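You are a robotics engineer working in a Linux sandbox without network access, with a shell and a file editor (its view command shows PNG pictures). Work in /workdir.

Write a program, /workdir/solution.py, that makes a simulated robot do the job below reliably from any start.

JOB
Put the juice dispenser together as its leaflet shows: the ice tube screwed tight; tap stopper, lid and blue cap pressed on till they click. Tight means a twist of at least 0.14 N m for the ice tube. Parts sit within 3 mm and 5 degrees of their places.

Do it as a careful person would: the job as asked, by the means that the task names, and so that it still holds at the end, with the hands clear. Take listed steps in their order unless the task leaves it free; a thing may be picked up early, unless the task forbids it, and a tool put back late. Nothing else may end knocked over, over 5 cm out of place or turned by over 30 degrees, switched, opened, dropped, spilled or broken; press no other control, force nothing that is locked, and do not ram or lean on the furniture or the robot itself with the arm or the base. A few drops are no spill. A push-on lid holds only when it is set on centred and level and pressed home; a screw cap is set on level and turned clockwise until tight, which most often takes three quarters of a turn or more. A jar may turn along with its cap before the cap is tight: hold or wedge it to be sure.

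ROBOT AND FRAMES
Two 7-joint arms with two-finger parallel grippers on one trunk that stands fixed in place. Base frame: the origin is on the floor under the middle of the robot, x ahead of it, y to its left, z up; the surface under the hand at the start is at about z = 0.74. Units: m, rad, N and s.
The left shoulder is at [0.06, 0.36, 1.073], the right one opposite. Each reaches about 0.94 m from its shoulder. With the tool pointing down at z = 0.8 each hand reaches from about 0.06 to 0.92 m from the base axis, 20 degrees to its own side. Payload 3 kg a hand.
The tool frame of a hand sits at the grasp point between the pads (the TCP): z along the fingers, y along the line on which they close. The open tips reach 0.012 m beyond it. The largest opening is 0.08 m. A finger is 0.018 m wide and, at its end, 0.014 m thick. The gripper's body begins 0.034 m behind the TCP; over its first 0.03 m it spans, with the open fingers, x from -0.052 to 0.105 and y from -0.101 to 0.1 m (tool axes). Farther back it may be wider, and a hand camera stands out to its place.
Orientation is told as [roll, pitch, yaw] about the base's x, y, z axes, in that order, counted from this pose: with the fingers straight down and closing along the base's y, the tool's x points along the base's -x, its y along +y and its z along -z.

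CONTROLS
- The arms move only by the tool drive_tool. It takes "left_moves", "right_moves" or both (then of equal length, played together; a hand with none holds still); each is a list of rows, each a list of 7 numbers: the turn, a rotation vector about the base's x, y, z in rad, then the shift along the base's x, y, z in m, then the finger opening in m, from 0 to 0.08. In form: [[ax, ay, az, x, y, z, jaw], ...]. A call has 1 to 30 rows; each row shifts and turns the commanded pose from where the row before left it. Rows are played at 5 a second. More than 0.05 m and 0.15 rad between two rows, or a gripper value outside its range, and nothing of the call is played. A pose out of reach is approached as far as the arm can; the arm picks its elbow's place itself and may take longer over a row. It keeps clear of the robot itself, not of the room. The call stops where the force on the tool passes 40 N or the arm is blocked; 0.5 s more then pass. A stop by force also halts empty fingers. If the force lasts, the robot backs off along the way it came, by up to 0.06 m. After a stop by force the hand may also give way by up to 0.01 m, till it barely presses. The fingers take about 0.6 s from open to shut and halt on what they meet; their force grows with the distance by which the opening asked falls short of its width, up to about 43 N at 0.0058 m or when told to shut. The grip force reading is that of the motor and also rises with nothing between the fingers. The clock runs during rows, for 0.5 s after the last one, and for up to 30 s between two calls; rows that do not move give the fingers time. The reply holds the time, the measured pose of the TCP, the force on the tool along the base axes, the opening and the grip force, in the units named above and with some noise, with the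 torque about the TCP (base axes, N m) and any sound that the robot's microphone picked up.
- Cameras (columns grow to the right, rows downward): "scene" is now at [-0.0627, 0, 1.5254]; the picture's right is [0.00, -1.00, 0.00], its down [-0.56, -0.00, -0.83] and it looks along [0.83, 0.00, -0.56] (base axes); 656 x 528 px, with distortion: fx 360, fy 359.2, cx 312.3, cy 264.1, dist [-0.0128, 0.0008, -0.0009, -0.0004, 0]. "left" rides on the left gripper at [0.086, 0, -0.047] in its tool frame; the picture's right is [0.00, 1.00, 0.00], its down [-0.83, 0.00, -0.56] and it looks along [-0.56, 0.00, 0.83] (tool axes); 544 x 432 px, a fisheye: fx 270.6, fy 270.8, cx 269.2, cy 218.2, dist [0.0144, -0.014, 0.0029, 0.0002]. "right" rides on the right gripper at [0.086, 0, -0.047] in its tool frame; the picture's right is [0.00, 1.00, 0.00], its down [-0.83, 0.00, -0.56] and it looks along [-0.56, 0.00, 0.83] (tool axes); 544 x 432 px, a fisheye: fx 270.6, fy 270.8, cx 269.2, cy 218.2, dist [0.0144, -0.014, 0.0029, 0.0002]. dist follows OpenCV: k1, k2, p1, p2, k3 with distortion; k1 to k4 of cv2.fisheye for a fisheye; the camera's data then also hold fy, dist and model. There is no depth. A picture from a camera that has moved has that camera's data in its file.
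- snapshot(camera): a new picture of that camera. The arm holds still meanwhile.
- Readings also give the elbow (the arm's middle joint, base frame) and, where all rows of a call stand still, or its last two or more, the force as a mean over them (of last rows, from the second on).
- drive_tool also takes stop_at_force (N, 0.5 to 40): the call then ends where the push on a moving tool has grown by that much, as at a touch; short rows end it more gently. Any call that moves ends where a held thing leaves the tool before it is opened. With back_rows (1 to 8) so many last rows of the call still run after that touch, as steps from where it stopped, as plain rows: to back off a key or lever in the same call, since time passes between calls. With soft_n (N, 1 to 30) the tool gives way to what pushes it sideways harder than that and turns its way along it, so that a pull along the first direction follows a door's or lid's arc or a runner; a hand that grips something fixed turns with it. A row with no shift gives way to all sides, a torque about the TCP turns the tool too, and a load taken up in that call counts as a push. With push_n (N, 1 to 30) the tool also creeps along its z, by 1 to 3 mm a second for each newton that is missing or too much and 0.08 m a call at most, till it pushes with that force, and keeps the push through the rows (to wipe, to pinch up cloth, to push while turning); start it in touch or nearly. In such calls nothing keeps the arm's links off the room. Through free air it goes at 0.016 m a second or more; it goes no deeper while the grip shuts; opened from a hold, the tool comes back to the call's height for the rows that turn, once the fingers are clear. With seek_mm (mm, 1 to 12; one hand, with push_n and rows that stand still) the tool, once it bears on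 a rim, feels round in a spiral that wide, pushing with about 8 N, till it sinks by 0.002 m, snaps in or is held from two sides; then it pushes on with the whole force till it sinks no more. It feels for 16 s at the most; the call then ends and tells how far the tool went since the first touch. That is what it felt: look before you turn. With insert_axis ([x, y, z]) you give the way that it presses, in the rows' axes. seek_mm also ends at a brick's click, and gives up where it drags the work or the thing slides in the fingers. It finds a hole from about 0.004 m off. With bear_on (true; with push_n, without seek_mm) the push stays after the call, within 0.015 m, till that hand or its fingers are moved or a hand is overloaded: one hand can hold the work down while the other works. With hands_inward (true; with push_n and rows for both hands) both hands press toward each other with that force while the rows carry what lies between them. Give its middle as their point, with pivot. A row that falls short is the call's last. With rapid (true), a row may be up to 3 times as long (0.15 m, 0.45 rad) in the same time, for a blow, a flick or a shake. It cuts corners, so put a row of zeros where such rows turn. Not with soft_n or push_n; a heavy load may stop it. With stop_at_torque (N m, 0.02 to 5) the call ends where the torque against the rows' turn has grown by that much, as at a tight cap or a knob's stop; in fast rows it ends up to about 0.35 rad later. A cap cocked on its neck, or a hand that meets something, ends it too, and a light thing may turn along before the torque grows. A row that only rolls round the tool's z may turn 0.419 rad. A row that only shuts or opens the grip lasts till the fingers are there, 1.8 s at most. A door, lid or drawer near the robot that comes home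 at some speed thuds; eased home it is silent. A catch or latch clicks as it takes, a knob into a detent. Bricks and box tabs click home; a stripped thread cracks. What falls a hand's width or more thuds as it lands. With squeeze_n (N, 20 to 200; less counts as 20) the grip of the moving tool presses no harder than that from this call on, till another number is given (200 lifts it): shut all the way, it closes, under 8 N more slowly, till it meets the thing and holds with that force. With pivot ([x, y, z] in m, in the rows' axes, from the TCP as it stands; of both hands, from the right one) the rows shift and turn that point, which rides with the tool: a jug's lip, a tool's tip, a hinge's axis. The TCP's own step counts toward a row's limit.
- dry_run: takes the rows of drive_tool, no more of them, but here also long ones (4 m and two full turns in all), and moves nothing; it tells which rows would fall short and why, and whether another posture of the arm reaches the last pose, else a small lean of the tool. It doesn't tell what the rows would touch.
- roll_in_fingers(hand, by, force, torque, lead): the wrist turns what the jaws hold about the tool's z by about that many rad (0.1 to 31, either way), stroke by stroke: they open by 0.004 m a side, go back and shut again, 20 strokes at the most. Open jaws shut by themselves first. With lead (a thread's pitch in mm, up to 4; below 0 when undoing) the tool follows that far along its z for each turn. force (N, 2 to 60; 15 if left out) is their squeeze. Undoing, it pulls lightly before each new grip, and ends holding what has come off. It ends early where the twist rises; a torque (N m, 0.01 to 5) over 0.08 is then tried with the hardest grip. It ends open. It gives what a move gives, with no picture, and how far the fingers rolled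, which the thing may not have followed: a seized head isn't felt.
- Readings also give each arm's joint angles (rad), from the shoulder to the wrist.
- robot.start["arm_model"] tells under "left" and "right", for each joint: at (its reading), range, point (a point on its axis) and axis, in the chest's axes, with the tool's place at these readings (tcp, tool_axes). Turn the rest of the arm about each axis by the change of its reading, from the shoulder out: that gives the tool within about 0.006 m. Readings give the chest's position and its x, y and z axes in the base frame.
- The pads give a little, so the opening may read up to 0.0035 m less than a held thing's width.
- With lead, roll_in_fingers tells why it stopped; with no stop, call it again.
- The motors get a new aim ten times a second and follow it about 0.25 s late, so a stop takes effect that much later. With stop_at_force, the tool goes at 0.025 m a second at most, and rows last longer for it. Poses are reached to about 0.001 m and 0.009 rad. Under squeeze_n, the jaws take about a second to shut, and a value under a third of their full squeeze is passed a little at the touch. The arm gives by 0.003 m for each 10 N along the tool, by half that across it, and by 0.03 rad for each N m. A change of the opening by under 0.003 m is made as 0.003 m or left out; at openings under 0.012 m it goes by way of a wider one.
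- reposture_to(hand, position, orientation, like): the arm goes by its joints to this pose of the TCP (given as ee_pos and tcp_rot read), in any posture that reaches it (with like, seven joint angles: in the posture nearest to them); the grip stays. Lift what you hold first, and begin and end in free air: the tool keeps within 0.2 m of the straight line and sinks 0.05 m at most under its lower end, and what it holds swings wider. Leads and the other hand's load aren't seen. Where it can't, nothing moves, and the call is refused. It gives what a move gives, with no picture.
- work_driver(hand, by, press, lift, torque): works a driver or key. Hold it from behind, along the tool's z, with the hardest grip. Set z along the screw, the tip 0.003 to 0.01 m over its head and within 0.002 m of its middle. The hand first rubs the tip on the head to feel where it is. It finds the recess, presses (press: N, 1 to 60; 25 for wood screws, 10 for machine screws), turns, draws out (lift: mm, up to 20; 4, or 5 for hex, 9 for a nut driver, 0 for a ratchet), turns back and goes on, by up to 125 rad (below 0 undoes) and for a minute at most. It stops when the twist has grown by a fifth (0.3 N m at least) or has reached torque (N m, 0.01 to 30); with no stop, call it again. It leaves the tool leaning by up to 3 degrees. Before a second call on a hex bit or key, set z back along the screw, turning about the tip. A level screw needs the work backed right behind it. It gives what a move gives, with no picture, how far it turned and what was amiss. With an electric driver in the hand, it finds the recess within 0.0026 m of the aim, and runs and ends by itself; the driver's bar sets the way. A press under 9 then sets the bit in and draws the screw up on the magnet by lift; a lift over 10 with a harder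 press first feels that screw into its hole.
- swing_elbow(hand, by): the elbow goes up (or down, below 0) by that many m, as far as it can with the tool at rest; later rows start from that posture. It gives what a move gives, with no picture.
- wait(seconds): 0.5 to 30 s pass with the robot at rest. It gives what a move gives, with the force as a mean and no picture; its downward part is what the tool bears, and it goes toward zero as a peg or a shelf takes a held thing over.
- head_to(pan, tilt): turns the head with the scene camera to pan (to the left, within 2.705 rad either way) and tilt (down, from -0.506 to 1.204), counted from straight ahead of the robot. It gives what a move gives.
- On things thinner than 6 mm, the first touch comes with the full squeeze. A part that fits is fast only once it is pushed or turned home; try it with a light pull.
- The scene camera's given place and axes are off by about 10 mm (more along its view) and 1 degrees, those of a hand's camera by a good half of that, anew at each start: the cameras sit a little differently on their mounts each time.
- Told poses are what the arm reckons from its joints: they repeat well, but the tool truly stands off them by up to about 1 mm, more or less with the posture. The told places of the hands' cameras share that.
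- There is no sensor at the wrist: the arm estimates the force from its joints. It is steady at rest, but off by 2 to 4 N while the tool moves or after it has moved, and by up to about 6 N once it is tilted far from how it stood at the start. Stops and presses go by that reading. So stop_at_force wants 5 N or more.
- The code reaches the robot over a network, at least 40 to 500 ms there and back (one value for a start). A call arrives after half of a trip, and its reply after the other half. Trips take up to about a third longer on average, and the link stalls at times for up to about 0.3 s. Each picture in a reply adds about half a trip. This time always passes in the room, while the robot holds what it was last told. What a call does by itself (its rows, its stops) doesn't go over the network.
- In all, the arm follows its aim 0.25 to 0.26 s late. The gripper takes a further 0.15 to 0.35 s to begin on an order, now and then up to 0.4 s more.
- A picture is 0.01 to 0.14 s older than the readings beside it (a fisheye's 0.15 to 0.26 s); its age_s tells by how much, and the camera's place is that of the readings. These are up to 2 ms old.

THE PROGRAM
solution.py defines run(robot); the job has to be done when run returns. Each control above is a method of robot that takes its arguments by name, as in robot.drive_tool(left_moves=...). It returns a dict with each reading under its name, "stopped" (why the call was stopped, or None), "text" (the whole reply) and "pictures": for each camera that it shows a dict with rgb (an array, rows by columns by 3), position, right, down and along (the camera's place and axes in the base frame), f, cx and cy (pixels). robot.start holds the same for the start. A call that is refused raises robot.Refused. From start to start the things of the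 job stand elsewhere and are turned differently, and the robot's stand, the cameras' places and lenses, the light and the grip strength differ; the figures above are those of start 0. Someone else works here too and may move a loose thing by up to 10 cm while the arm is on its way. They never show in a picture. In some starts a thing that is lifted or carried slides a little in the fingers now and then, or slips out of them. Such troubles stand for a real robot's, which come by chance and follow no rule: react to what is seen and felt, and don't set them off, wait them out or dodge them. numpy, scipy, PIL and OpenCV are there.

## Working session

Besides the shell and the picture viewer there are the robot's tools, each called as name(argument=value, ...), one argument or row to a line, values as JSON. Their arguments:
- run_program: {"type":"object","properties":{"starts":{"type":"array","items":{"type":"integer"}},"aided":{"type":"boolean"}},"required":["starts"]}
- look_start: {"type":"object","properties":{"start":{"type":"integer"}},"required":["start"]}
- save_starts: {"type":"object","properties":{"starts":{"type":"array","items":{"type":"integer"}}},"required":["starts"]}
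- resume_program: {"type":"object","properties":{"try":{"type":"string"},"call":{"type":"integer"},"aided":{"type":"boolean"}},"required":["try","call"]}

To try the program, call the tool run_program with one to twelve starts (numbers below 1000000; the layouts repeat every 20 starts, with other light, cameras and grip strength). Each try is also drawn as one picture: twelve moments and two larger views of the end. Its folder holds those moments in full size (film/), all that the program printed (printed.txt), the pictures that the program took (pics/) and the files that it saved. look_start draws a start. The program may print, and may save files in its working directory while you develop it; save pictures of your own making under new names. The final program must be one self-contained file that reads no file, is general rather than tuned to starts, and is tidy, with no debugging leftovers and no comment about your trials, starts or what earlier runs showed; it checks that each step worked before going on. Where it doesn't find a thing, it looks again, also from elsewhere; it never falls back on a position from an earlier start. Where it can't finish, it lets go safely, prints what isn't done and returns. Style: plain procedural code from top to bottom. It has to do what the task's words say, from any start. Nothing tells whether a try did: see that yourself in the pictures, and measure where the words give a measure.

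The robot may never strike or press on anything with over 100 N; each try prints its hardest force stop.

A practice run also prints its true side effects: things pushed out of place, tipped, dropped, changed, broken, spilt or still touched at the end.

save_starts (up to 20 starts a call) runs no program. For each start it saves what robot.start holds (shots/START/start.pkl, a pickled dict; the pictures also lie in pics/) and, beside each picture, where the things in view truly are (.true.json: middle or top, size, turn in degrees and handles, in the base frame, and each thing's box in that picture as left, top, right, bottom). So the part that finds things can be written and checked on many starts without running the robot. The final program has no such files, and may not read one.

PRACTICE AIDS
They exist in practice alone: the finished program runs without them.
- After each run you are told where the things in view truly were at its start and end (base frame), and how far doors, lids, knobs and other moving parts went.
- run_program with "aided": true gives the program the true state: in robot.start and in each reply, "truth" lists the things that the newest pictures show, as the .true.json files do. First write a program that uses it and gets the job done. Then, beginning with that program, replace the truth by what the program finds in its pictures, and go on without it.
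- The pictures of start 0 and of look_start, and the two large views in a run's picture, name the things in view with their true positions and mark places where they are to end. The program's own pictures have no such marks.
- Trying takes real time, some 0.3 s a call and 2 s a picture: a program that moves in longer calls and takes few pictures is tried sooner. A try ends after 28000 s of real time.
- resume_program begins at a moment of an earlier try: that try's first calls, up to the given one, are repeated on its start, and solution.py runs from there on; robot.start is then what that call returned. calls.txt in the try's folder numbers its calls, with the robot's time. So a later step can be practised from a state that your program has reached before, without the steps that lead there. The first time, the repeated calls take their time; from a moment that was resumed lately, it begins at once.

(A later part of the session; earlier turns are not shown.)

```bash
cd /workdir && cat src/10_head.py src/20_vision.py
```

```text
"""Puts the juice dispenser together in the leaflet's order, guided by the hand cameras."""
import cv2
import numpy as np
from scipy.ndimage import grey_dilation, maximum_filter
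from scipy.optimize import least_squares
from scipy.spatial.transform import Rotation

MM = 0.001
DEG = np.pi / 180
UP = np.array([0.0, 0.0, 1.0])
PIXEL = 1 / 270  # angle of one pixel of a hand camera
FINGERS_DOWN = np.diag([-1.0, 1.0, -1.0])
CAMERA_AT = np.array([0.086, 0.0, -0.047])
CAMERA_ALONG = np.array([-0.562, 0.0, 0.827])
SIDE = {"left": 1, "right": -1}
OTHER = {"left": "right", "right": "left"}
OWN_TRAY = {"left": "tank tray", "right": "parts tray"}

# Shapes in mm, from the lowest point of a thing's axis, with x toward the tap.
#   bodies: solids of revolution, as x of the axis: (z, radius) from the bottom up
#   rims:   further circles (x, z, radius)
#   rods:   edges and thin cylinders (start, end, start radius, end radius)
#   plate:  (bottom z, top z, corners of one half of a flat base)
#   bulk:   further room that it takes (x, top z, radius)
#   mark:   (z, radius, colour) of the circle by which it is recognised
#   rest:   height over the table at which it is laid out
TRAY = dict(plate=(0, 14, [(-145, 0), (-145, 110), (-130, 125), (130, 125), (145, 110), (145, 0)]), rest=0)
COLUMN = dict(bodies={0: [(12.5, 60.5), (55, 57), (100, 62), (115, 62)]}, rims=[(0, 115, 58.3)],
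              mark=(115, 62, "orange"), rest=0)
SHAPES = {
    "tank tray": TRAY,
    "parts tray": TRAY,
    "grid's peg": dict(bodies={0: [(-24, 13), (0, 13)]}),
    "stopper's peg": dict(bodies={0: [(0, 11), (10, 11)]}),
    "column": COLUMN,
    "stand": dict(COLUMN, bodies={**COLUMN["bodies"], 97: [(12.5, 33), (17.5, 33)]},
                  rims=COLUMN["rims"] + [(97, 17.5, 30.6)],
                  rods=[(start, (69, y, 137), 0, 0) for y in (-14.3, 14.3) for start in ((69, y, 92), (61, y, 137))],
                  plate=(4.5, 10.2, [(-66, 0), (-66, 38), (-57.3, 57.8), (-38, 66), (50.7, 66), (119, 45.3),
                                     (130.3, 37), (136, 24), (136, 0)]),
                  bulk=[(56, 137, 17), (90, 12, 50)]),
    "cup": dict(bodies={0: [(0, 27.2), (2.5, 28.5), (20, 28.9)]}, rims=[(0, 20, 25.8)], mark=(20, 29, "black"), rest=4),
    "grid": dict(bodies={0: [(0.3, 21.5), (3.7, 25.3), (6.5, 25.3), (6.5, 29), (11, 29)]},
                 mark=(11, 29, "dotted"), rest=28),
    "tank": dict(bodies={0: [(4, 5), (16.6, 5)], 97: [(13.5, 11.7), (37.8, 11.7)]},
                 rims=[(0, 135, 62), (0, 134.8, 59), (0, 3.8, 55.4), (97, 37.8, 8.6)],
                 rods=[((0, 0, 10), (0, 0, 130), 55.4, 61.7), ((58, 0, 20.7), (85, 0, 20.7), 6.2, 6.2)],
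                 bulk=[(0, 135, 62)], mark=(135, 60.5, None), rest=4),
    "stopper": dict(bodies={0: [(0, 5.5), (1, 6.3), (3.3, 7.3), (16.4, 7.3), (16.4, 13.9), (28.2, 13.7), (30.2, 10.3),
                                (30.8, 7)]}, mark=(28, 14, "red"), rest=4),
    "tube": dict(bodies={0: [(0, 20.5), (14, 20.5), (14, 19.9), (168, 19.8)]}, rims=[(0, 168, 17.1), (0, 0, 7)],
                 mark=(168, 17, "black"), rest=4),
    "lid": dict(bodies={0: [(0.5, 56.5), (9, 58), (9, 65), (13.8, 65.2), (18, 28), (30, 28)]},
                rims=[(0, 30, 21.3), (0, 0.5, 51.4)], mark=(13.5, 65, "orange"), rest=4),
    "cap": dict(bodies={0: [(0.5, 24.5), (16.2, 24.7), (17.5, 22.5), (18.2, 19.5)]}, rims=[(0, 0.5, 20.6)],
                mark=(15, 25, "blue"), rest=4),
}
FACING = ("stand", "tank", "tank tray", "parts tray")  # things that are not round
# Weights of log red, green and blue that make a colour stand out, and the sum from which on it counts as that colour.
COLOURS = {"orange": ((2, 0, -2), -2), "red": ((2, -3, 1), 0.6), "blue": ((0, -2, 2), 0.1),
           "black": ((-0.5, -0.5, -0.5), -9)}

# The parts in the leaflet's order, in mm and degrees.
#   width, opening: of the grip; tips, tilts: height of the fingertips on the part and their lean, the best first
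#   if_fallen: further leans, for a part that lies on its side
#   on, seat: the thing that takes the part, and (x, z) of its place there
#   lead_in: from how far over its place the part can touch; play: how far over it the part rests before it is home
#   peek: from where (back, sideways, up) the hand sees both the part and its place
PARTS = {
    "cup": dict(hand="right", width=57, opening=72, squeeze=20, tips=[9, 12], tilts=[33],
                on="stand", seat=(97, 12), lead_in=6, play=0, peek=(55, 0, 65)),
    "grid": dict(hand="right", width=57, opening=72, squeeze=20, tips=[3.5], tilts=[33],
                 on="stand", seat=(97, 26), lead_in=7, play=2, peek=(55, 0, 65)),
    "tank": dict(hand="left", width=3.5, opening=32, squeeze=200, tips=[110], tilts=[0],
                 on="stand", seat=(0, 105), lead_in=32, play=0, peek=(0, 60, 70)),
    "stopper": dict(hand="right", width=27, opening=46, squeeze=200, tips=[15], tilts=[25], if_fallen=[50, 62, 75],
                    on="tank", seat=(97, 22), lead_in=16, play=1.5, peek=(35, 0, 40)),
    "tube": dict(hand="left", width=39.5, opening=62, squeeze=200, tips=[144], tilts=[0],
                 on="tank", seat=(0, 5), lead_in=12, play=4, peek=(0, 0, 150)),
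    "lid": dict(hand="right", width=55, opening=72, squeeze=200, tips=[19.5], tilts=[0, 10, 20, 27, 32],
                on="tank", seat=(0, 126), lead_in=47, play=1.5, peek=(0, 125, 70)),
    "cap": dict(hand="right", width=49, opening=64, squeeze=200, tips=[4, 11], tilts=[0, 10, 20, 27, 32],
                if_fallen=[38], on="lid", seat=(0, 36), lead_in=11, play=1.5, peek=(0, 60, 40)),
}
# How the left hand takes a part that has fallen over: (radius, height, width, least lean, most lean), with the lean
# of the fingers counted from the part's axis, so that 180 is from its underside.
SPARE_GRIPS = {"cup": (0, 10, 57, 155, 180), "grid": (0, 9, 57, 155, 180), "tank": (59.7, 122, 3.5, 0, 50),
               "stopper": (0, 3, 13.5, 155, 180), "tube": (0, 144, 39.5, 0, 90), "lid": (54.5, -4.5, 5.3, 160, 180),
               "cap": (0, 9, 49, 155, 180)}
# The left tool's place and orientation as it passes a part to the right one, and postures with the elbows kept in.
OFFER_AT, OFFER_TURN = [0.52, 0.0, 1.18], [-90 * DEG, -45 * DEG, 0.0]
PASSING = {"left": [0.33, -0.07, 0.04, 2.27, 1.8, 1.27, -1.45], "right": [0.28, -0.35, 0.0, 2.4, 1.55, 0.9, 0.3]}
TALL = ("tank", "tube")
PRESSED = ("stopper", "lid", "cap")
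TO_WALL = 0.28  # from the middle of the tank's tray
TIGHT = 0.35  # N m asked of the wrist, well over the 0.14 that the ice tube needs

readings = {}    # the newest readings of the robot
jaw = {}         # hand: the opening last asked for
parked = set()   # the hands that are out of the way
mount = {}       # camera: how it sits off its told place (shift and turn in its own axes)
table = {}       # camera: the table's height as that camera measures it
known = {}       # thing: its pose (position, axes) as last seen
home = {}        # part: its pose on its tray
held = {}        # hand: its part's name, pose in the tool's frame and width, where it was taken, and the tries left
placed = []      # the parts that are in their places
heard = []       # the sounds of the present step


# ---------------------------------------------------------------- geometry

def turned(rotation_vector):
    return Rotation.from_rotvec(rotation_vector).as_matrix()


def turn_between(axes, goal):
    return Rotation.from_matrix(goal @ axes.T).as_rotvec()


def toward(angle):
    return np.stack([np.cos(angle), np.sin(angle), 0 * np.asarray(angle, float)], -1)


def wrapped(angle, middle=0.0):
    return (angle - middle + np.pi) % (2 * np.pi) - np.pi + middle


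def unit(vectors):
    return vectors / (np.linalg.norm(vectors, axis=-1, keepdims=True) + 1e-12)


def bearing(vector):
    return np.arctan2(vector[1], vector[0])


def combined(frame, pose):
    return frame[0] + frame[1] @ pose[0], Rotation.from_matrix(frame[1] @ pose[1]).as_matrix()


def relative(frame, pose):
    return (pose[0] - frame[0]) @ frame[1], frame[1].T @ pose[1]


def inverse(pose):
    return -pose[0] @ pose[1], pose[1].T


def lean_of(pose):
    return np.arccos(np.clip(pose[1][2, 2], -1, 1))


def nudged(pose, step, frame):
    """The pose after a step (shift and turn) that is given in a frame."""
    return combined(frame, combined((step[:3], turned(step[3:])), relative(frame, pose)))


def pointing(heading, tilt=0.0):
    """Tool axes with the camera looking toward heading and the fingers leaning that way by tilt."""
    return turned(heading * UP) @ turned([0, -tilt, 0]) @ FINGERS_DOWN


def tool(hand):
    axes = Rotation.from_euler("xyz", readings[hand + "_tcp_rot"]).as_matrix() @ FINGERS_DOWN
    return np.array(readings[hand + "_ee_pos"], float), axes


# ---------------------------------------------------------------- pictures

def look(robot, camera):
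    """Takes a picture at rest and returns it with all that is needed to measure in it."""
    noted(robot.wait(seconds=0.5))
    picture = robot.snapshot(camera=camera)["pictures"][camera]
    axes = np.column_stack([picture["right"], picture["down"], picture["along"]])
    view = dict(picture, camera=camera, axes=Rotation.from_matrix(axes).as_matrix())
    if camera in SIDE:
        position, axes = tool(camera)
        view.update(position=position + axes @ CAMERA_AT, tool=(position, axes),
                    opening=readings[camera + "_opening"])
    return developed(view)


def developed(view):
    """Adds a smoothed picture with lifted shadows, and the slope that its grain alone causes."""
    image = cv2.GaussianBlur(16 * np.sqrt(np.float32(view["rgb"]) + 4), (0, 0), 0.7)
    slope = np.linalg.norm(np.diff(image[100:-100, 100:-100], axis=1), axis=-1)
    return dict(view, image=image, grain=max(np.percentile(slope, 35), 0.5))


def eye_of(view):
    offset = mount[view["camera"]]
    return view["position"] + view["axes"] @ offset[:3], view["axes"] @ turned(offset[3:])


def pixels(view, points):
    eye, axes = eye_of(view)
    x, y, z = np.moveaxis((points - eye) @ axes, -1, 0)
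    off_axis, k = np.hypot(x, y) + 1e-9, view["dist"]
    if view["model"] == "fisheye":
        angle = np.arctan2(off_axis, z)
        bent = angle * np.polyval([k[3], k[2], k[1], k[0], 1], np.minimum(angle, 1.3) ** 2)
    else:
        slope = off_axis / np.maximum(z, 1e-3)
        bent = slope * np.polyval([k[4], k[1], k[0], 1], np.minimum(slope, 1.5) ** 2)
    return np.stack([view["f"] * x * bent / off_axis + view["cx"],
                     view["fy"] * y * bent / off_axis + view["cy"]], -1)


def colours_at(view, points):
    return cv2.remap(view["image"], np.float32(pixels(view, points)), None, cv2.INTER_LINEAR,
                     borderMode=cv2.BORDER_REPLICATE)


def in_sight(view, points):
    """Which points lie in the picture and not behind the camera's own gripper."""
    height, width = view["rgb"].shape[:2]
    u, v = np.moveaxis(pixels(view, points), -1, 0)
    inside = (u > 3) & (u < width - 4) & (v > 3) & (v < height - 4)
    if "tool" not in view:
        return inside
    position, axes = view["tool"]
    eye = (eye_of(view)[0] - position) @ axes
    ray = (points - position) @ axes - eye
    share = (eye[0] - 9 * MM) / np.maximum(-ray[..., 0], 1e-6)
    _, y, z = np.moveaxis(eye + share[..., None] * ray, -1, 0)
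    fingers = (z < 14 * MM) & (abs(y) > view["opening"] / 2 - MM) | (z < -28 * MM)
    return inside & (np.hypot(u - view["cx"], v - view["cy"]) < 262) & ~(fingers & (share < 1.1))


def cones_of(name):
    """The slices of a thing's solid bodies, as (x, bottom z, bottom radius, top z, top radius)."""
    return [(x, *low, *high) for x, profile in SHAPES[name].get("bodies", {}).items()
            for low, high in zip(profile, profile[1:]) if high[0] > low[0]]


def hidden_by(name, pose, points, eye):
    """Which points are covered by the solid bodies of a thing."""
    start = (points - pose[0]) @ pose[1] / MM
    ray = (eye - points) @ pose[1] / MM
    rise = np.where(abs(ray[:, 2]) < 1e-6, 1e-6, ray[:, 2])
    covered = np.zeros(len(points), bool)
    for x, low, low_radius, high, high_radius in cones_of(name):
        across = start[:, :2] - (x, 0)
        ends = np.sort([(low + 0.2 - start[:, 2]) / rise, (high - 0.2 - start[:, 2]) / rise], axis=0).clip(0, 1)
        nearest = -(across * ray[:, :2]).sum(1) / ((ray[:, :2] ** 2).sum(1) + 1e-9)
        for share in (nearest.clip(*ends), *ends):
            radius = np.interp(start[:, 2] + share * rise, (low, high), (low_radius, high_radius))
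            distance = np.linalg.norm(across + share[:, None] * ray[:, :2], axis=1)
            covered |= (ends[1] > ends[0]) & (distance < radius - 0.4)
    return covered


def circle(x, z, radius):
    return (x, 0, z) + radius * toward(np.linspace(0, 2 * np.pi, 40 + int(radius)))


def curves_of(name, eye):
    """The sharp edges and the contours of a thing as chains of points, for an eye in its own frame (mm)."""
    shape = SHAPES[name]
    curves = [circle(*rim) for rim in shape.get("rims", [])]
    for x, profile in shape.get("bodies", {}).items():
        slopes = unit(np.diff([(profile[0][0], 0), *profile, (profile[-1][0], 0)], axis=0))
        for (z, radius), below, above in zip(profile, slopes, slopes[1:]):
            ring = circle(x, z, radius)
            outward = ((eye - ring) * (ring - (x, 0, z))).sum(1) / radius
            faces = [rise * outward > widening * (eye[2] - z) for rise, widening in (below, above)]
            shows = (faces[0] != faces[1]) | faces[0] & (below @ above < 0.4)
            curves.append(np.where(shows[:, None], ring, np.nan))
    rods = shape.get("rods", []) + [((x, 0, low), (x, 0, high), low_radius, high_radius)
                                    for x, low, low_radius, high, high_radius in cones_of(name)]
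    for start, end, start_radius, end_radius in rods:
        along = np.subtract(end, start)
        level = (eye - start) @ along / (along @ along)
        out = eye - start - level * along
        cosine = (start_radius + level * (end_radius - start_radius)) / (np.linalg.norm(out) + 1e-9)
        for side in (1, -1)[:2 if start_radius else 1] if abs(cosine) < 1 else ():
            normal = cosine * unit(out) + side * np.sqrt(1 - cosine ** 2) * unit(np.cross(along, out))
            curves.append(np.linspace(start + start_radius * normal, end + end_radius * normal,
                                      5 + int(np.linalg.norm(along) / 6)))
    bottom, top, corners = shape.get("plate", (0, 0, []))
    for side in (1, -1):
        for (x0, y0), (x1, y1) in zip(corners, corners[1:]):
            faces_eye = (y0 - y1) * (eye[0] - x0) + (x1 - x0) * (side * eye[1] - y0) > 0
            z = bottom if faces_eye else top
            curves.append(np.linspace((x0, side * y0, z), (x1, side * y1, z), 3 + int(np.hypot(x1 - x0, y1 - y0) / 8)))
    return curves


def outline(view, name, pose):
    """Points and steps along those edges of a thing that the picture should show."""
    eye = eye_of(view)[0]
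    curves = curves_of(name, (eye - pose[0]) @ pose[1] / MM)
    points = np.vstack([(curve[1:] + curve[:-1]) / 2 for curve in curves]) * MM @ pose[1].T + pose[0]
    steps = np.vstack([np.diff(curve, axis=0) for curve in curves]) * MM @ pose[1].T
    seen = in_sight(view, points) & ~np.isnan(points[:, 0])
    for other, other_pose in {**known, name: pose}.items():
        seen[seen] = ~hidden_by(other, other_pose, points[seen], eye)
    return points[seen], steps[seen]


def edges_near(view, name, pose, span):
    """Scans across a thing's outline, span pixels to each side in half pixels, for edges in the picture.

    Gives the points, their worth (length in pixels), how their place in the picture (pixels)
    follows a shift of the point, and the strength and exact place of the edges on each scan.
    """
    points, steps = outline(view, name, pose)
    if len(points) < 8:
        return None
    rays = points - eye_of(view)[0]
    pixel = np.linalg.norm(rays, axis=1, keepdims=True) * PIXEL
    across = np.cross(steps, unit(rays))
    worth = np.linalg.norm(across / pixel, axis=1).clip(0, 8)
    across = unit(across)
    along = np.cross(unit(rays), across)
    places = np.arange(-2 * span - 2, 2 * span + 3) / 2
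    scans = points[:, None] + places[:, None] * (across * pixel)[:, None]
    colour = sum(colours_at(view, scans + shift * (along * pixel)[:, None]) for shift in (-1.3, 0, 1.3)) / 3
    slope = np.linalg.norm(colour[:, 2:] - colour[:, :-2], axis=-1)
    before, middle, after = slope[:, :-2], slope[:, 1:-1], slope[:, 2:]
    peak = (middle > before) & (middle >= after)
    strength = peak * middle ** 2 / (middle ** 2 + (2.5 * view["grain"]) ** 2)
    place = places[2:-2] + peak * 0.25 * (after - before) / np.maximum(2 * middle - before - after, 1e-6)
    return points, worth, across / pixel, strength, place


def leverage(points, follow, frame):
    """How the points move in the picture when their thing shifts and turns in a frame."""
    return np.hstack([follow @ frame[1], np.cross(points - frame[0], follow) @ frame[1]])


def support(views, name, pose, tolerance=1.0):
    """The share of a thing's outline that has an edge in the pictures, and that outline's length."""
    found = length = 0.0
    for view in views:
        edges = edges_near(view, name, pose, int(2 * tolerance) + 1)
        if edges:
            _, worth, _, strength, place = edges
            found += worth @ (strength * np.exp(-0.5 * (place / tolerance) ** 2)).max(1)
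            length += worth.sum()
    return found / (length + 20), length


def roughly_fitted(views, name, pose, slack, frame):
    """Tries many poses within slack (shifts and turns), in ever closer rounds, and keeps the best."""
    trials = np.random.default_rng(0).uniform(-1, 1, (3000, 6))
    for narrowing in (1, 0.4, 0.15):
        steps, score = trials * slack * narrowing, np.zeros(len(trials))
        for view in views:
            distance = np.linalg.norm(frame[0] - eye_of(view)[0])
            span = int(np.clip(narrowing * (1.5 * slack[:3].max() / distance + 0.6 * slack[3:].max()) / PIXEL, 4, 50))
            edges = edges_near(view, name, pose, span)
            if edges:
                points, worth, follow, strength, _ = edges
                width = int(3 + span / 3)
                near = grey_dilation(strength, structure=-np.linspace(-1, 1, 2 * width + 1)[None] ** 2).clip(0)
                column = np.rint(2 * leverage(points, follow, frame) @ steps.T).astype(int) + 2 * span
                score += worth @ np.take_along_axis(near, column.clip(0, 4 * span), 1)
        pose = nudged(pose, steps[score.argmax()] * score.any(), frame)
    return pose


def refined(views, poses, slacks, frames, camera_slack=np.zeros(6)):
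    """Draws the outlines of things onto the nearest edges; with camera_slack the mount is fitted too."""
    names, camera = list(poses), views[0]["camera"]
    slack = np.concatenate([slacks[name] for name in names] + [camera_slack])
    moved = np.zeros(len(slack))
    for tolerance in (2.0, 1.4, 1.0, 0.7, 0.7):
        normal, pull = np.eye(len(slack)), -moved
        for view in views:
            for index, name in enumerate(names):
                edges = edges_near(view, name, poses[name], 4)
                if not edges:
                    continue
                points, worth, follow, strength, place = edges
                weights = strength / (1 + (place / tolerance) ** 2) ** 2
                best = np.arange(len(points)), weights.argmax(1)
                rows = np.zeros((len(points), len(slack)))
                rows[:, 6 * index:6 * index + 6] = leverage(points, follow, frames[name])
                rows[:, -6:] = -leverage(points, follow, eye_of(view))
                weighted = (rows * slack).T * weights[best] * worth / 4
                normal, pull = normal + weighted @ (rows * slack), pull + weighted @ place[best]
        step = np.linalg.solve(normal, pull)
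        moved += step
        steps = (step * slack).reshape(-1, 6)
        poses = {name: nudged(poses[name], steps[index], frames[name]) for index, name in enumerate(names)}
        mount[camera] = mount[camera] + steps[-1]
    return poses


def fitted(views, name, pose, slack, frame=None):
    """The pose that fits the pictures best within slack (mm and degrees, in frame or the thing's own)."""
    slack, frame = np.array(slack, float) * np.repeat([MM, DEG], 3), frame or pose
    pose = roughly_fitted(views, name, pose, slack, frame)
    return refined(views, {name: pose}, {name: slack / 2}, {name: frame})[name]


def plan_view(view, centre, half, step):
    """The picture redrawn on the level plane through centre, the plane's points, and which are seen."""
    ticks = np.arange(-half, half + step / 2, step)
    points = centre + np.stack(np.meshgrid(ticks, ticks, [0.0], indexing="ij"), -1)[:, :, 0]
    return colours_at(view, points), points, in_sight(view, points)


def likeness(view, name, position, half):
    """Maps, around position, how much the picture looks like the thing's marking circle in shape and colour."""
    height, radius, colour = SHAPES[name]["mark"]
    margin = int(radius) + 12
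    image, points, seen = plan_view(view, position + height * MM * UP, (half + margin) * MM, MM)
    x, y = np.mgrid[-margin:margin + 1, -margin:margin + 1]
    distance, angle = np.hypot(x, y), np.arctan2(y, x)
    ring = np.exp(-0.5 * ((distance - radius) / 1.2) ** 2)
    ring /= ring.sum()
    along_x, along_y = np.gradient(image, axis=(0, 1))
    energy = (along_x ** 2 + along_y ** 2).sum(-1)
    weight = seen / (energy + view["grain"] ** 2)
    roundness = (cv2.filter2D((along_x ** 2 - along_y ** 2).sum(-1) * weight, -1, ring * np.cos(2 * angle))
                 + cv2.filter2D(2 * (along_x * along_y).sum(-1) * weight, -1, ring * np.sin(2 * angle)))
    contrast = np.zeros_like(roundness)
    if colour:
        tone = 2 * np.log(image)
        if colour == "dotted":
            cue = 9 * np.float64(cv2.morphologyEx(tone.mean(-1), cv2.MORPH_BLACKHAT, np.ones((7, 7))).clip(0, 0.7))
        else:
            cue = np.maximum(tone @ COLOURS[colour][0], COLOURS[colour][1])
        inner, outer = (cv2.filter2D(cue * seen, -1, zone / zone.sum())
                        / (cv2.filter2D(1.0 * seen, -1, zone / zone.sum()) + 1e-3)
                        for zone in (distance < 0.65 * radius, abs(distance - radius - 7) < 4.5))
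        contrast = (inner - outer).clip(-1, 1) * (cv2.filter2D(1.0 * seen, -1, ring) > 0.3)
    cut = slice(margin, -margin)
    return roundness[cut, cut], contrast[cut, cut], points[cut, cut] - height * MM * UP


def candidates(views, name, position, half, count):
    """The likeliest places of an upright thing at position's height, as (score, place), the best first."""
    score = 0
    for view in views:
        roundness, contrast, places = likeness(view, name, position, half)
        score = score + cv2.GaussianBlur(maximum_filter(roundness, 3) + 0.5 * contrast, (0, 0), 0.8)
    peaks = np.argwhere(score == maximum_filter(score, 15))
    peaks = sorted(map(tuple, peaks), key=lambda peak: -score[peak])[:count]
    return [(score[peak] / len(views), places[peak]) for peak in peaks]


def lying_tubes(views, centre, half):
    """The tube's likeliest poses on its side: where a strip of its size is greyer than what lies around it."""
    plans = [plan_view(view, centre, half, 3 * MM) for view in views]
    grey = sum(np.where(seen, -np.ptp(np.log(image), axis=-1), -0.3).clip(-0.3) for image, _, seen in plans)
    x, y = np.mgrid[-105:106:3, -105:106:3]
    results = []
    for angle in np.arange(0, 360, 5) * DEG:
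        along, across = abs(x * np.cos(angle) + y * np.sin(angle)), abs(y * np.cos(angle) - x * np.sin(angle))
        strip, around = (along < 84) & (across < 16), (along < 100) & (across < 36) & ((along > 88) | (across > 24))
        score = cv2.filter2D(grey, -1, strip / strip.sum() - around / around.sum())
        middle = plans[0][1].reshape(-1, 3)[score.argmax()]
        results.append((score.max(), (middle - 84 * MM * toward(angle), turned(angle * UP) @ turned([0, np.pi / 2, 0]))))
    return [pose for _, pose in sorted(results, key=lambda result: -result[0])[:8]]


def best_facing(views, name, position):
    poses = [(position, turned(angle * UP)) for angle in np.arange(0, 360, 4) * DEG]
    return max(poses, key=lambda pose: support(views, name, pose, 2.5)[0])


def find_trays(view):
    """The poses of the teal trays in a picture, from left to right."""
    step = 3 * MM
    centre = np.array([0.6, 0.1, table[view["camera"]] + 10 * MM])
    image, points, seen = plan_view(view, centre, 0.7, step)
    red, green, blue = np.moveaxis(2 * np.log(image), -1, 0)
    teal = seen & (green - red > 0.2) & (blue - red > 0.12) & (blue - green < 0.3)
    teal = cv2.morphologyEx(np.uint8(teal), cv2.MORPH_OPEN, np.ones((3, 3)))
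    teal = cv2.morphologyEx(teal, cv2.MORPH_CLOSE, np.ones((9, 9)))
    trays = []
    for contour in cv2.findContours(teal, cv2.RETR_EXTERNAL, cv2.CHAIN_APPROX_SIMPLE)[0]:
        corners = cv2.boxPoints(cv2.minAreaRect(contour))[:, ::-1] * step
        short, long = sorted(np.diff(corners[:3], axis=0), key=np.linalg.norm)
        if abs(np.linalg.norm(short) - 0.25) < 0.04 and abs(np.linalg.norm(long) - 0.29) < 0.05:
            position = points[0, 0] + [*corners.mean(0), -10 * MM]
            trays.append((position, turned(bearing(long * np.sign(long[0])) * UP)))
    return sorted(trays, key=lambda pose: -pose[0][1])
```

```bash
cd /workdir && cat src/30_motion.py
```

```text
# ---------------------------------------------------------------- moving

def shoulder(hand):
    return np.array([0.06, 0.36 * SIDE[hand], 1.073])


def overreach(hand, position, axes):
    """By how much the wrist would lie beyond its comfortable reach (negative within it)."""
    wrist = position - 0.207 * axes[:, 2] - shoulder(hand)
    return np.hypot(np.linalg.norm(wrist[:2]) - 0.088, wrist[2]) - 0.70


def within_reach(hand, position, axes):
    inward = unit((shoulder(hand) - position) * [1, 1, 0])
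    while overreach(hand, position, axes) > 0 and (shoulder(hand) - position) @ inward > 0.3:
        position = position + 5 * MM * inward
    return position


def easy_heading(hand, position):
    """The heading at which the wrist is in the middle of its range."""
    return bearing(position - shoulder(hand)) - SIDE[hand] * 45 * DEG


def heading_of(hand, position, axes):
    """How far the tool is turned about the vertical, apart from its lean."""
    turn = axes @ FINGERS_DOWN
    return wrapped(np.arctan2(turn[1, 0] - turn[0, 1], turn[0, 0] + turn[1, 1]), easy_heading(hand, position))


def arm_balls(hand, position, axes, opening):
    """Centres and radii (mm) of balls that together fill a hand and, about, its forearm with the broad wrist."""
    half = opening / MM / 2
    balls = [(0, side * (half + out), z, radius) for side in (1, -1)
             for out, z, radius in ((6, 4, 9), (9, -12, 11), (20, -28, 12))]
    balls += [(x, y, -62, 28) for x in (-24, 20) for y in (-72, -36, 0, 36, 72)]
    balls += [(83, -15, -51, 10), (83, 15, -51, 10), (80, 0, -70, 25), (0, 0, -120, 55), (0, 0, -200, 65)]
    wrist = position - 0.207 * axes[:, 2]
    wrist = wrist + 0.088 * unit((shoulder(hand) - wrist) * [1, 1, 0])
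    along = unit(shoulder(hand) + 0.28 * UP - wrist)
    forearm = [wrist + back * along + side * unit(np.cross(along, UP))
               for back, side in ((0, -0.06), (0, 0.06), (0.08, -0.05), (0.08, 0.05), (0.18, 0))]
    return (np.vstack([position + np.array(balls)[:, :3] * MM @ axes.T, forearm]),
            np.append(np.array(balls)[:, 3], [55] * len(forearm)))


def room_of(name):
    """Cylinders (x, bottom z, top z, radius) that hold a thing."""
    return ([(x, bottom, top, max(low, high)) for x, bottom, low, top, high in cones_of(name)]
            + [(x, 0, top, radius) for x, top, radius in SHAPES[name].get("bulk", [])])


def rims_of(name, pose=(np.zeros(3), np.eye(3))):
    """Points all round the outside of a thing."""
    rims = [(x, 0, z) + radius * toward(np.arange(12) * np.pi / 6) for x, bottom, top, radius in room_of(name)
            for z in np.linspace(bottom, top, 2 + int((top - bottom) / 40))]
    return pose[0] + np.vstack(rims) * MM @ pose[1].T


def gap_to_things(centres, radii, apart_from):
    """The least gap between some balls and the known things.

    The room behind the trays, where the leaflet leans, and the wall's side of the table count as taken.
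    """
    gaps = [100.0]
    for name, pose in known.items():
        if name not in apart_from:
            x, y, z = ((centres - pose[0]) @ pose[1] / MM).T
            if SHAPES[name] is TRAY:
                to_rim = abs(np.maximum(abs(x) - 142, abs(y) - 122)) - 3
                gaps += list(np.hypot(to_rim.clip(0), (z - 14).clip(0)) - radii)
                gaps += list(0.85 * (175 - x + 0.6 * z) - radii)
            if name == "tank tray":
                gaps += list((pose[0][1] + TO_WALL - centres[:, 1]) / MM - radii)
            for middle, bottom, top, radius in room_of(name):
                beyond = np.maximum(z - top, bottom - z).clip(0)
                gaps += list(np.hypot((np.hypot(x - middle, y) - radius).clip(0), beyond) - radii)
    return min(gaps) * MM


def clearance(hand, position, axes, opening, apart_from=()):
    """The least gap between the known things and the hand with what it holds."""
    centres, radii = arm_balls(hand, position, axes, opening)
    if hand in held and held[hand]["name"] not in apart_from:
        name = held[hand]["name"]
        rims = rims_of(name, combined((position, axes), held[hand]["pose"]))
        centres, radii, apart_from = np.vstack([centres, rims]), np.append(radii, [1] * len(rims)), (*apart_from, name)
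    return gap_to_things(centres, radii, apart_from)


def floor_under(hand, points):
    """The height of the table, or of a tray's floor, under some points."""
    on_trays = [(abs((points - known[tray][0]) @ known[tray][1])[..., :2] < (0.145, 0.125)).all(-1)
                for tray in OWN_TRAY.values()]
    return table[hand] + 4 * MM * np.any(on_trays, axis=0)


def over_floor(hand, position, axes, opening):
    """How high the lowest corner of the fingertips or of the gripper's body is over the floor under it."""
    half = opening / MM / 2
    corners = [(x, side * y, z) for side in (1, -1) for x, y, z in (
        (-9, half + 12, 12), (9, half + 12, 12), (-52, 100, -34), (52, 100, -34), (105, 25, -34), (105, 25, -90))]
    corners = position + np.array(corners) * MM @ axes.T
    return (corners[:, 2] - floor_under(hand, corners)).min()


def awkwardness(hand, name, pose, opening):
    """How ill a pose of the tool at a part suits the arm and the room around; over 10 it is hardly possible."""
    reach, floor = overreach(hand, *pose) / MM, over_floor(hand, *pose, opening) / MM
    room = clearance(hand, *pose, opening, (name, name + "'s peg")) / MM
    swing = heading_of(hand, *pose) - easy_heading(hand, pose[0])
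    return (3 * max(reach, 0) + max(-370 - reach, 0) / 30 + max(8 - room, 0) / 2 + 3 * max(2 - room, 0)
            + 5 * max(-floor, 0) + swing ** 2 / 2 + 3 * np.arccos(-pose[1][2, 2].clip(-1, 1)) ** 2)


def noted(reply):
    """Takes in a reply, and gives the reason of a stop, if any."""
    readings.update(reply)
    heard.extend(line for line in reply["text"].split("\n") if line.startswith("heard"))
    for hand, grip in held.items():
        known[grip["name"]] = combined(tool(hand), grip["pose"])
    return reply["stopped"]


def drive(robot, hand, steps, **options):
    """Plays steps (turn and shift) with the opening kept; gives the reason of a stop, if any."""
    parked.discard(hand)
    for first in range(0, len(steps), 30):
        rows = [[*map(float, step), float(jaw[hand])] for step in steps[first:first + 30]]
        stopped = noted(robot.drive_tool(**{hand + "_moves": rows}, **options))
        if stopped:
            return stopped
    return None


def set_jaw(robot, hand, opening, **options):
    jaw[hand] = opening
    drive(robot, hand, [np.zeros(6)], **options)


def path_between(hand, start, end, pace):
    """Poses along a straight line, turning the way round that the wrist can."""
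    swing = heading_of(hand, *end) - heading_of(hand, *start)
    lean = turn_between(start[1], turned(-swing * UP) @ end[1])
    count = int(max(np.linalg.norm(end[0] - start[0]) / pace, (abs(swing) + np.linalg.norm(lean)) / 0.13)) + 1
    return [(start[0] + share * (end[0] - start[0]), turned(share * swing * UP) @ turned(share * lean) @ start[1])
            for share in np.linspace(0, 1, count + 1)]


def steps_along(path):
    return [[*turn_between(a[1], b[1]), *(b[0] - a[0])] for a, b in zip(path, path[1:])]


def can_follow(robot, hand, poses):
    """Whether the arm, as it stands, reaches all these poses one after the other."""
    rows = []
    for start, end in zip([tool(hand), *poses], poses):
        path = path_between(hand, start, end, 0.03)
        rows += steps_along([path[0], path[len(path) // 2], path[-1]])
    try:
        text = robot.dry_run(**{hand + "_moves": [[*map(float, row), 0.05] for row in rows]})["text"]
    except robot.Refused as refusal:
        text = str(refusal)
    trace("dry", None, None, text=text[:200])
    return "every row is in reach" in text


def is_at(hand, position, axes, tolerance):
    """Whether the tool is within tolerance (mm and degrees alike) of a pose."""
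    here = tool(hand)
    return max(np.linalg.norm(here[0] - position) / MM, np.linalg.norm(turn_between(here[1], axes)) / DEG) < tolerance


def move(robot, hand, position, axes):
    """Goes in a straight line, gently where that leads close to a thing, and makes up once for what is left."""
    for tolerance in (2, 5):
        path = path_between(hand, tool(hand), (position, axes), 0.03 if hand in held else 0.045)
        gaps = [clearance(hand, *pose, jaw[hand]) for pose in path]
        care = dict(stop_at_force=15) if min(gaps) < min(4 * MM, gaps[0] - MM) else {}
        stopped = drive(robot, hand, steps_along(path), **care)
        if stopped:
            raise RuntimeError(f"the {hand} hand was stopped: {stopped}")
        if is_at(hand, position, axes, tolerance):
            return
    raise RuntimeError(f"the {hand} hand fell short of its aim")


def feel(robot, hand, position, axes, pace, force):
    """Goes slowly in a straight line and tells whether it was stopped by a touch."""
    touched = drive(robot, hand, steps_along(path_between(hand, tool(hand), (position, axes), pace)),
                    stop_at_force=force)
    if not touched and not is_at(hand, position, axes, 5):
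        raise RuntimeError(f"the {hand} hand fell short of its aim")
    return bool(touched)


def raised(hand, pose, height):
    """The pose taken up to at least a height, and inward as far as the arm needs for that."""
    position, axes = pose
    if position[2] > height - 3 * MM:
        return pose
    return within_reach(hand, np.array([*position[:2], height]), axes), axes


def rise(robot, hand, by):
    move(robot, hand, *raised(hand, tool(hand), tool(hand)[0][2] + by))


def route(hand, start, goal, lowest=0.0):
    """The corners of a way that rises till it is clear, goes across and comes down."""
    for height in np.arange(max(lowest, min(start[0][2], goal[0][2], 1.2)), 1.25, 0.015):
        corners = [raised(hand, pose, height) for pose in (start, goal)]
        if all(clearance(hand, *pose, jaw[hand]) > 12 * MM for pose in path_between(hand, *corners, 0.02)):
            break
    return [*corners, goal]


def travel(robot, hand, position, axes, lowest=0.0):
    for corner in route(hand, tool(hand), (position, axes), lowest):
        if not is_at(hand, *corner, 2):
            move(robot, hand, *corner)


def is_twisted(hand):
    """Whether the arm has wound itself up about its shoulder or its forearm."""
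    return any(np.abs(readings[hand + "_joint angles"])[[0, 2, 4]] > (1.9, 1.9, 1.4))


def succeeds(robot, step, *arguments):
    """Does a step, and tells whether it worked."""
    try:
        step(robot, *arguments)
    except (RuntimeError, robot.Refused) as trouble:
        print("Trouble:", trouble)
        return False
    return True


def swing_arm(robot, hand, position, orientation, posture):
    """Takes the tool to a pose by the arm's joints, which end as near to a posture as they can."""
    parked.discard(hand)
    stopped = noted(robot.reposture_to(hand=hand, position=[*map(float, position)],
                                       orientation=[*map(float, orientation)], like=posture))
    if stopped:
        raise RuntimeError(f"the {hand} hand was stopped: {stopped}")


def park(robot, hand):
    """Takes a hand up and out of the way, and unwinds its arm to the posture that it had at the start."""
    if hand in parked:
        return
    tray = known.get(OWN_TRAY[hand])
    outward = max(tray[0][1] * SIDE[hand] + 0.08, 0.38) if tray else 0.42
    position = np.array([0.4, outward * SIDE[hand], 1.1])
    unwound = position, np.zeros(3), robot.start[hand + "_joint angles"]
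    is_high = tool(hand)[0][2] > 1.15 and is_twisted(hand)
    if is_high or not succeeds(robot, travel, hand, position, pointing(0), 0 if tray else 1.06):
        succeeds(robot, move, hand, *raised(hand, tool(hand), 1.12))
        swing_arm(robot, hand, *unwound)
    else:
        succeeds(robot, swing_arm, hand, *unwound)
    parked.add(hand)


def view_from(robot, hand, target, heading, tilt, distance, lowest):
    """Takes a picture of a target from about that distance, with the hand turned (degrees) as given."""
    axes = pointing(heading * DEG, tilt * DEG)
    position = target - axes @ (CAMERA_AT + distance * CAMERA_ALONG)
    leftmost = known["tank tray"][0][1] + TO_WALL - 0.15
    position = within_reach(hand, np.array([position[0], min(position[1], leftmost), max(position[2], lowest)]), axes)
    while clearance(hand, position, axes, jaw[hand]) < 20 * MM and position[2] < 1.24:
        position = within_reach(hand, position + 10 * MM * UP, axes)
    park(robot, OTHER[hand])
    travel(robot, hand, position, axes, lowest)
    return look(robot, hand)
```

```bash
cd /workdir && cat src/40_find.py
```

```text
# ---------------------------------------------------------------- finding things

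def rest_height(camera, name):
    return table[camera] + SHAPES[name]["rest"] * MM


def seat_of(name):
    """The pose that a part has in its place."""
    x, z = PARTS[name]["seat"]
    return combined(known[PARTS[name]["on"]], (np.array([x, 0, z]) * MM, np.eye(3)))


def is_there(views, name, pose):
    """Whether the pictures show the thing in that pose, in outline and colour. Only the grid's top has holes."""
    share, length = support(views, name, pose)
    contrast = 1
    if name in ("grid", "stopper", "lid", "cap"):
        axis = pose[1][:, 2]
        under_mark = pose[0] + SHAPES[name]["mark"][0] * MM * (axis * (0.9 + 0.1 * axis[2]) - UP)
        contrast = max(likeness(view, name, under_mark, 1)[1].max() for view in views)
    trace("is_there", name, pose, share=share, length=length, contrast=contrast)
    return share > 0.5 and (contrast > 0.2) != (name == "grid" and lean_of(pose) > 90 * DEG)


def found(views, name, around, half):
    """Searches pictures for an upright thing within half (mm) of a place; gives the best score and pose."""
    results = []
    for score, position in candidates(views, name, around, half, 3):
        if not results or score > 0.7 * results[0][0]:
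            pose = best_facing(views, name, position) if name in FACING else (position, np.eye(3))
            pose = fitted(views, name, pose, (5, 5, 1, 0, 0, 6 * (name in FACING)))
            results.append((score, support(views, name, pose)[0], pose))
    score, share, pose = max(results, key=lambda result: result[0] * result[1])
    trace("found", name, pose, score=score, share=share)
    return score * share, pose


def rough_place(view, name, around):
    """Where a round thing seems to be to a camera that is not yet calibrated."""
    spots = [spot for lift in (-12, 0, 12) for spot in candidates([view], name, around + lift * MM * UP, 130, 1)]
    position = max(spots, key=lambda spot: spot[0])[1]
    ray = unit(position + SHAPES[name]["mark"][0] * MM * UP - eye_of(view)[0])
    frame = position, Rotation.align_vectors([ray], [UP])[0].as_matrix()
    return fitted([view], name, (position, np.eye(3)), (5, 5, 30, 0, 0, 0), frame)[0]


def calibrate(views, anchor, around, names):
    """Works out how a hand's camera sits on its mount, from pictures of the same things taken from all sides."""
    hand = views[0]["camera"]
    mount[hand] = np.zeros(6)
    around = np.array([*around[:2], rest_height(hand, anchor)])
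    places = [rough_place(view, anchor, around) for view in views]

    def misfit(guess):
        errors = [(place + view["axes"] @ guess[3:] - guess[:3]) / (2 * MM) for view, place in zip(views, places)]
        return np.concatenate([*errors, guess[3:] / (20 * MM), [(guess[2] - around[2]) / MM]])

    rough = least_squares(misfit, [*np.median(places, 0), 0, 0, 0], loss="soft_l1", x_scale=MM)
    mount[hand][:3] = rough.x[3:]
    poses = {}
    for name in names:
        score, pose = found(views, name, np.array([*rough.x[:2], rest_height(hand, name)]), 10 if poses == {} else 260)
        if score > 0.3:
            known[name] = poses[name] = pose
    slacks = {name: np.array([5 * MM, 5 * MM, 0.2 * MM, 0, 0, 5 * DEG * (name in FACING)]) for name in poses}
    for _ in range(2):
        poses = refined(views, poses, slacks, poses, np.repeat([10 * MM, DEG], 3))
        known.update(poses)
    if names[0] not in poses or any(support([view], names[0], poses[names[0]])[0] < 0.65 for view in views):
        return False
    table[hand] += np.mean([pose[0][2] - rest_height(hand, name) for name, pose in poses.items()])
    trace("mount " + hand, None, None, shift=mount[hand][:3] / MM, turn=mount[hand][3:] / DEG, rough=rough.fun[:-4].std() * 2, table=table[hand] / MM)
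    return True


def middle_of_trays():
    return (known["tank tray"][0] + known["parts tray"][0]) / 2


def survey_trays(robot):
    """Finds both trays with the head's camera, with the arms out of its sight."""
    for hand in SIDE:
        park(robot, hand)
    for pan, tilt in ((0, 0.6), (0.3, 0.75), (-0.3, 0.75), (0.5, 0.6), (0, 0.9)):
        noted(robot.head_to(pan=pan, tilt=tilt))
        trays = find_trays(look(robot, "scene"))
        if len(trays) == 2:
            known["tank tray"], known["parts tray"] = trays
            return
    raise RuntimeError("the two trays are nowhere to be seen")


def survey_left(robot, swing):
    """Calibrates the left camera on the stand, and finds the tank and the tube."""
    middle, tray = middle_of_trays(), known["tank tray"][0]
    views = [view_from(robot, "left", middle + 0.09 * UP, heading + swing, tilt, distance, 0.96)
             for heading, tilt, distance in ((0, 20, 0.22), (45, 0, 0.25), (-45, -20, 0.25), (-100, 0, 0.22))]
    if not calibrate(views, "column", middle, ["stand"]):
        raise RuntimeError("the left camera's pictures of the stand do not agree")
    views = [view_from(robot, "left", tray + 0.11 * UP, heading + swing, tilt, 0.25, 0.98)
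             for heading, tilt in ((-30, 0), (20, -15))]
    known["tank tray"] = fitted(views, "tank tray", known["tank tray"], (35, 35, 0, 0, 0, 5))
    for name in ("tank", "tube"):
        known[name] = found(views, name, np.array([*tray[:2], rest_height("left", name)]), 220)[1]
    for name in ("tank", "tube"):
        if not is_there(views, name, known[name]):
            search(robot, "left", name)


def survey_right(robot, swing):
    """Calibrates the right camera on the small parts, and finds these."""
    tray, names = known["parts tray"][0], ["lid", "cup", "grid", "stopper", "cap"]
    views = [view_from(robot, "right", tray + 0.02 * UP, heading + swing, *rest) for heading, *rest
             in ((-45, 0, 0.25, 0.9), (0, 25, 0.22, 0.85), (45, -20, 0.25, 0.9), (100, 0, 0.2, 0.9))]
    if not calibrate(views, "lid", tray, names):
        raise RuntimeError("the right camera's pictures of the lid do not agree")
    known["parts tray"] = fitted(views, "parts tray", known["parts tray"], (35, 35, 0, 0, 0, 5))
    for name in names:
        if name not in known or not is_there(views, name, known[name]):
            search(robot, "right", name)
    known["grid's peg"], known["stopper's peg"] = known["grid"], known["stopper"]


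def note_place(name, pose):
    """Keeps a thing's new place at the height that it had; all that is built together with it has moved along."""
    built, old = ["stand", *placed], known[name]
    pose = np.array([*pose[0][:2], old[0][2]]), pose[1]
    for other in built if name in built else [name]:
        known[other] = combined(pose, relative(old, known[other]))


def refitted(view, name, near, far, frame):
    """A thing's pose within the near slack of what is known, or within the far one where that fits clearly better."""
    kept, moved = (fitted([view], name, known[name], slack, frame) for slack in (near, far))
    return moved if support([view], name, moved)[0] > support([view], name, kept)[0] + 0.1 else kept


def seen_again(view, name):
    """Measures a thing anew where it was, or else around there; tells whether it is in the picture."""
    turn, level = name in FACING, (known[name][0], np.eye(3))
    pose = refitted(view, name, (0.7, 0.7, 0.5, 0, 0, 0.5 * turn), (6, 6, 1, 0, 0, 4 * turn), level)
    if not is_there([view], name, pose):
        if lean_of(pose) > 5 * DEG:
            return False
        pose = found([view], name, known[name][0], 130)[1]
        if not is_there([view], name, pose) or support([view], name, pose)[0] < 0.62:
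            return False
    note_place(name, pose)
    return True


def poses_through(name, point):
    """Poses of a part in all attitudes, with its axis through a point."""
    attitudes = [turned(heading * DEG * UP) @ turned([0, lean * DEG, 0]) for lean in range(0, 181, 30)
                 for heading in range(0, 360, 30 if lean % 180 else 6 if name in FACING else 360)]
    return [(point - share * SHAPES[name]["mark"][0] * MM * axes[:, 2], axes)
            for axes in attitudes for share in (1, 0.8, 0.4, 0)]


def middle_of(name, pose):
    return pose[0] + pose[1] @ [0, 0, rims_of(name)[:, 2].max() / 2]


def is_taken(point, name):
    """Whether a point lies inside a known thing other than the named one."""
    return any(hidden_by(other, known[other], point[None], point + MM * UP)[0] for other in known if other != name)


def can_rest(name, pose, floor):
    """Whether a pose is neither sunk into the table or into another thing, nor high in the air."""
    return -8 * MM < rims_of(name, pose)[:, 2].min() - floor < 35 * MM and not is_taken(middle_of(name, pose), name)


def evidence(views, name, pose, tolerance=1.0):
    """By how much the edges that are seen on a thing's outline outweigh those that are missing."""
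    share, length = support(views, name, pose, tolerance)
    return (share - 0.4) * np.sqrt(length)


def likely_marks(views, name, spot, half):
    """Up to six separate points, at various heights, where a loose part's marking circle may be."""
    floor, mark = table[views[0]["camera"]], SHAPES[name]["mark"][0]
    spots = [each for level in sorted({10 - mark, 22 - mark, 2, 14, 28})
             for each in candidates(views, name, np.array([*spot[:2], floor + level * MM]), half, 5)]
    points = []
    for _, position in sorted(spots, key=lambda each: -each[0]):
        point = position + mark * MM * UP
        if not is_taken(point - 4 * MM * UP, name) and all(np.linalg.norm(point - other) > 11 * MM for other in points):
            points.append(point)
    return points[:6]


def resting_pose(views, name, spot, half):
    """The likeliest pose of a loose part within half (mm) of a spot, however it lies; None if it is not seen."""
    floor, turn = table[views[0]["camera"]], 6 * (name in FACING)
    starts = lying_tubes(views, np.array([*spot[:2], floor + 24 * MM]), (half + 105) * MM) if name == "tube" else []
    starts += [known[name]] if name in known else []
    for point in likely_marks(views, name, spot, half):
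        tolerance = 3.5 * MM / (np.linalg.norm(point - eye_of(views[0])[0]) * PIXEL)
        poses = [pose for pose in poses_through(name, point) if can_rest(name, pose, floor)]
        poses.sort(key=lambda pose: -evidence(views, name, pose, tolerance))
        for low, high, count in ((0, 15, 1), (15, 165, 4), (165, 181, 1)):
            starts += [pose for pose in poses if low <= lean_of(pose) / DEG < high][:count]

    def settled(pose):
        pose = fitted(views, name, pose, (10, 10, 10, 20, 20, turn), (middle_of(name, pose), pose[1]))
        return fitted(views, name, pose, (3, 3, 3, 6, 6, turn))

    def doubt(pose):
        return -evidence(views, name, pose) * (1.1 if abs(pose[1][2, 2]) > 0.9999 else 1)

    poses = [fitted(views, name, start, (7, 7, 8, 0, 0, turn)) for start in starts] + [*map(settled, starts)]
    poses += [*map(settled, sorted(poses, key=doubt)[:8])]
    poses = [pose for pose in poses if can_rest(name, pose, floor)]
    for pose in sorted([*poses, fitted(views, name, seat_of(name), (4, 4, 4, 5, 5, turn))], key=doubt):
        if support(views, name, pose)[0] > 0.6 and is_there(views, name, pose):
            return pose
    return None


def looked_over(robot, hand, target, swing, distance, lowest):
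    """Two pictures of a target from above, taken from two sides."""
    return [view_from(robot, hand, target, (heading + swing) * SIDE[hand], tilt, distance, lowest)
            for heading, tilt in ((10, -15), (-60, -5))]


def search(robot, hand, name):
    """Looks for a thing around where it was, then over the rest of the table; a loose one is then seen from close."""
    tray, built = known[OWN_TRAY[hand]][0], name in ("stand", *placed)
    last = known[name][0] if name in known else tray
    height = (last[2] if built else table[hand]) + SHAPES[name]["mark"][0] * MM / 2
    for spot, swing in ((last, 0), (last, 45), (middle_of_trays(), 0), (tray, 0), (tray, -45)):
        spot = np.array([*spot[:2], height])
        views = looked_over(robot, hand, spot, swing, 0.26, 1.05 if "tank" in placed else 0.98)
        if built:
            pose = found(views, name, np.array([*spot[:2], last[2]]), 200)[1]
            if is_there(views, name, pose) and support(views, name, pose)[0] > 0.6:
                return note_place(name, pose)
        elif pose := resting_pose(views, name, spot, 220):
            known[name] = pose
            views = looked_over(robot, hand, middle_of(name, pose), swing, 0.24 if name in TALL else 0.16, 0)
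            if pose := resting_pose(views, name, middle_of(name, pose), 60 if name in TALL else 20):
                trace("resting", name, pose, share=support(views, name, pose)[0], lean=lean_of(pose) / DEG)
                return known.update({name: pose})
            known.pop(name)
    raise RuntimeError(f"the {name} is nowhere to be seen")


def measure_grip(view):
    """Measures how the part lies in the fingers, where it may have slid."""
    hand = view["camera"]
    name = held[hand]["name"]
    pose = refitted(view, name, (0.5, 1, 0.5, 0.3, 1, 0.3), (8, 1, 10, 1, 10, 1), view["tool"])
    if name in FACING:
        known[name] = pose
        pose = fitted([view], name, pose, (0.3, 0.3, 0.3, 0, 0, 7))
    trace("grip", name, pose, share=support([view], name, pose)[0], shift=(relative(view["tool"], pose)[0] - held[hand]["pose"][0]) / MM, turn=turn_between(held[hand]["pose"][1], relative(view["tool"], pose)[1]) / DEG)
    known[name], held[hand]["pose"] = pose, relative(view["tool"], pose)
```

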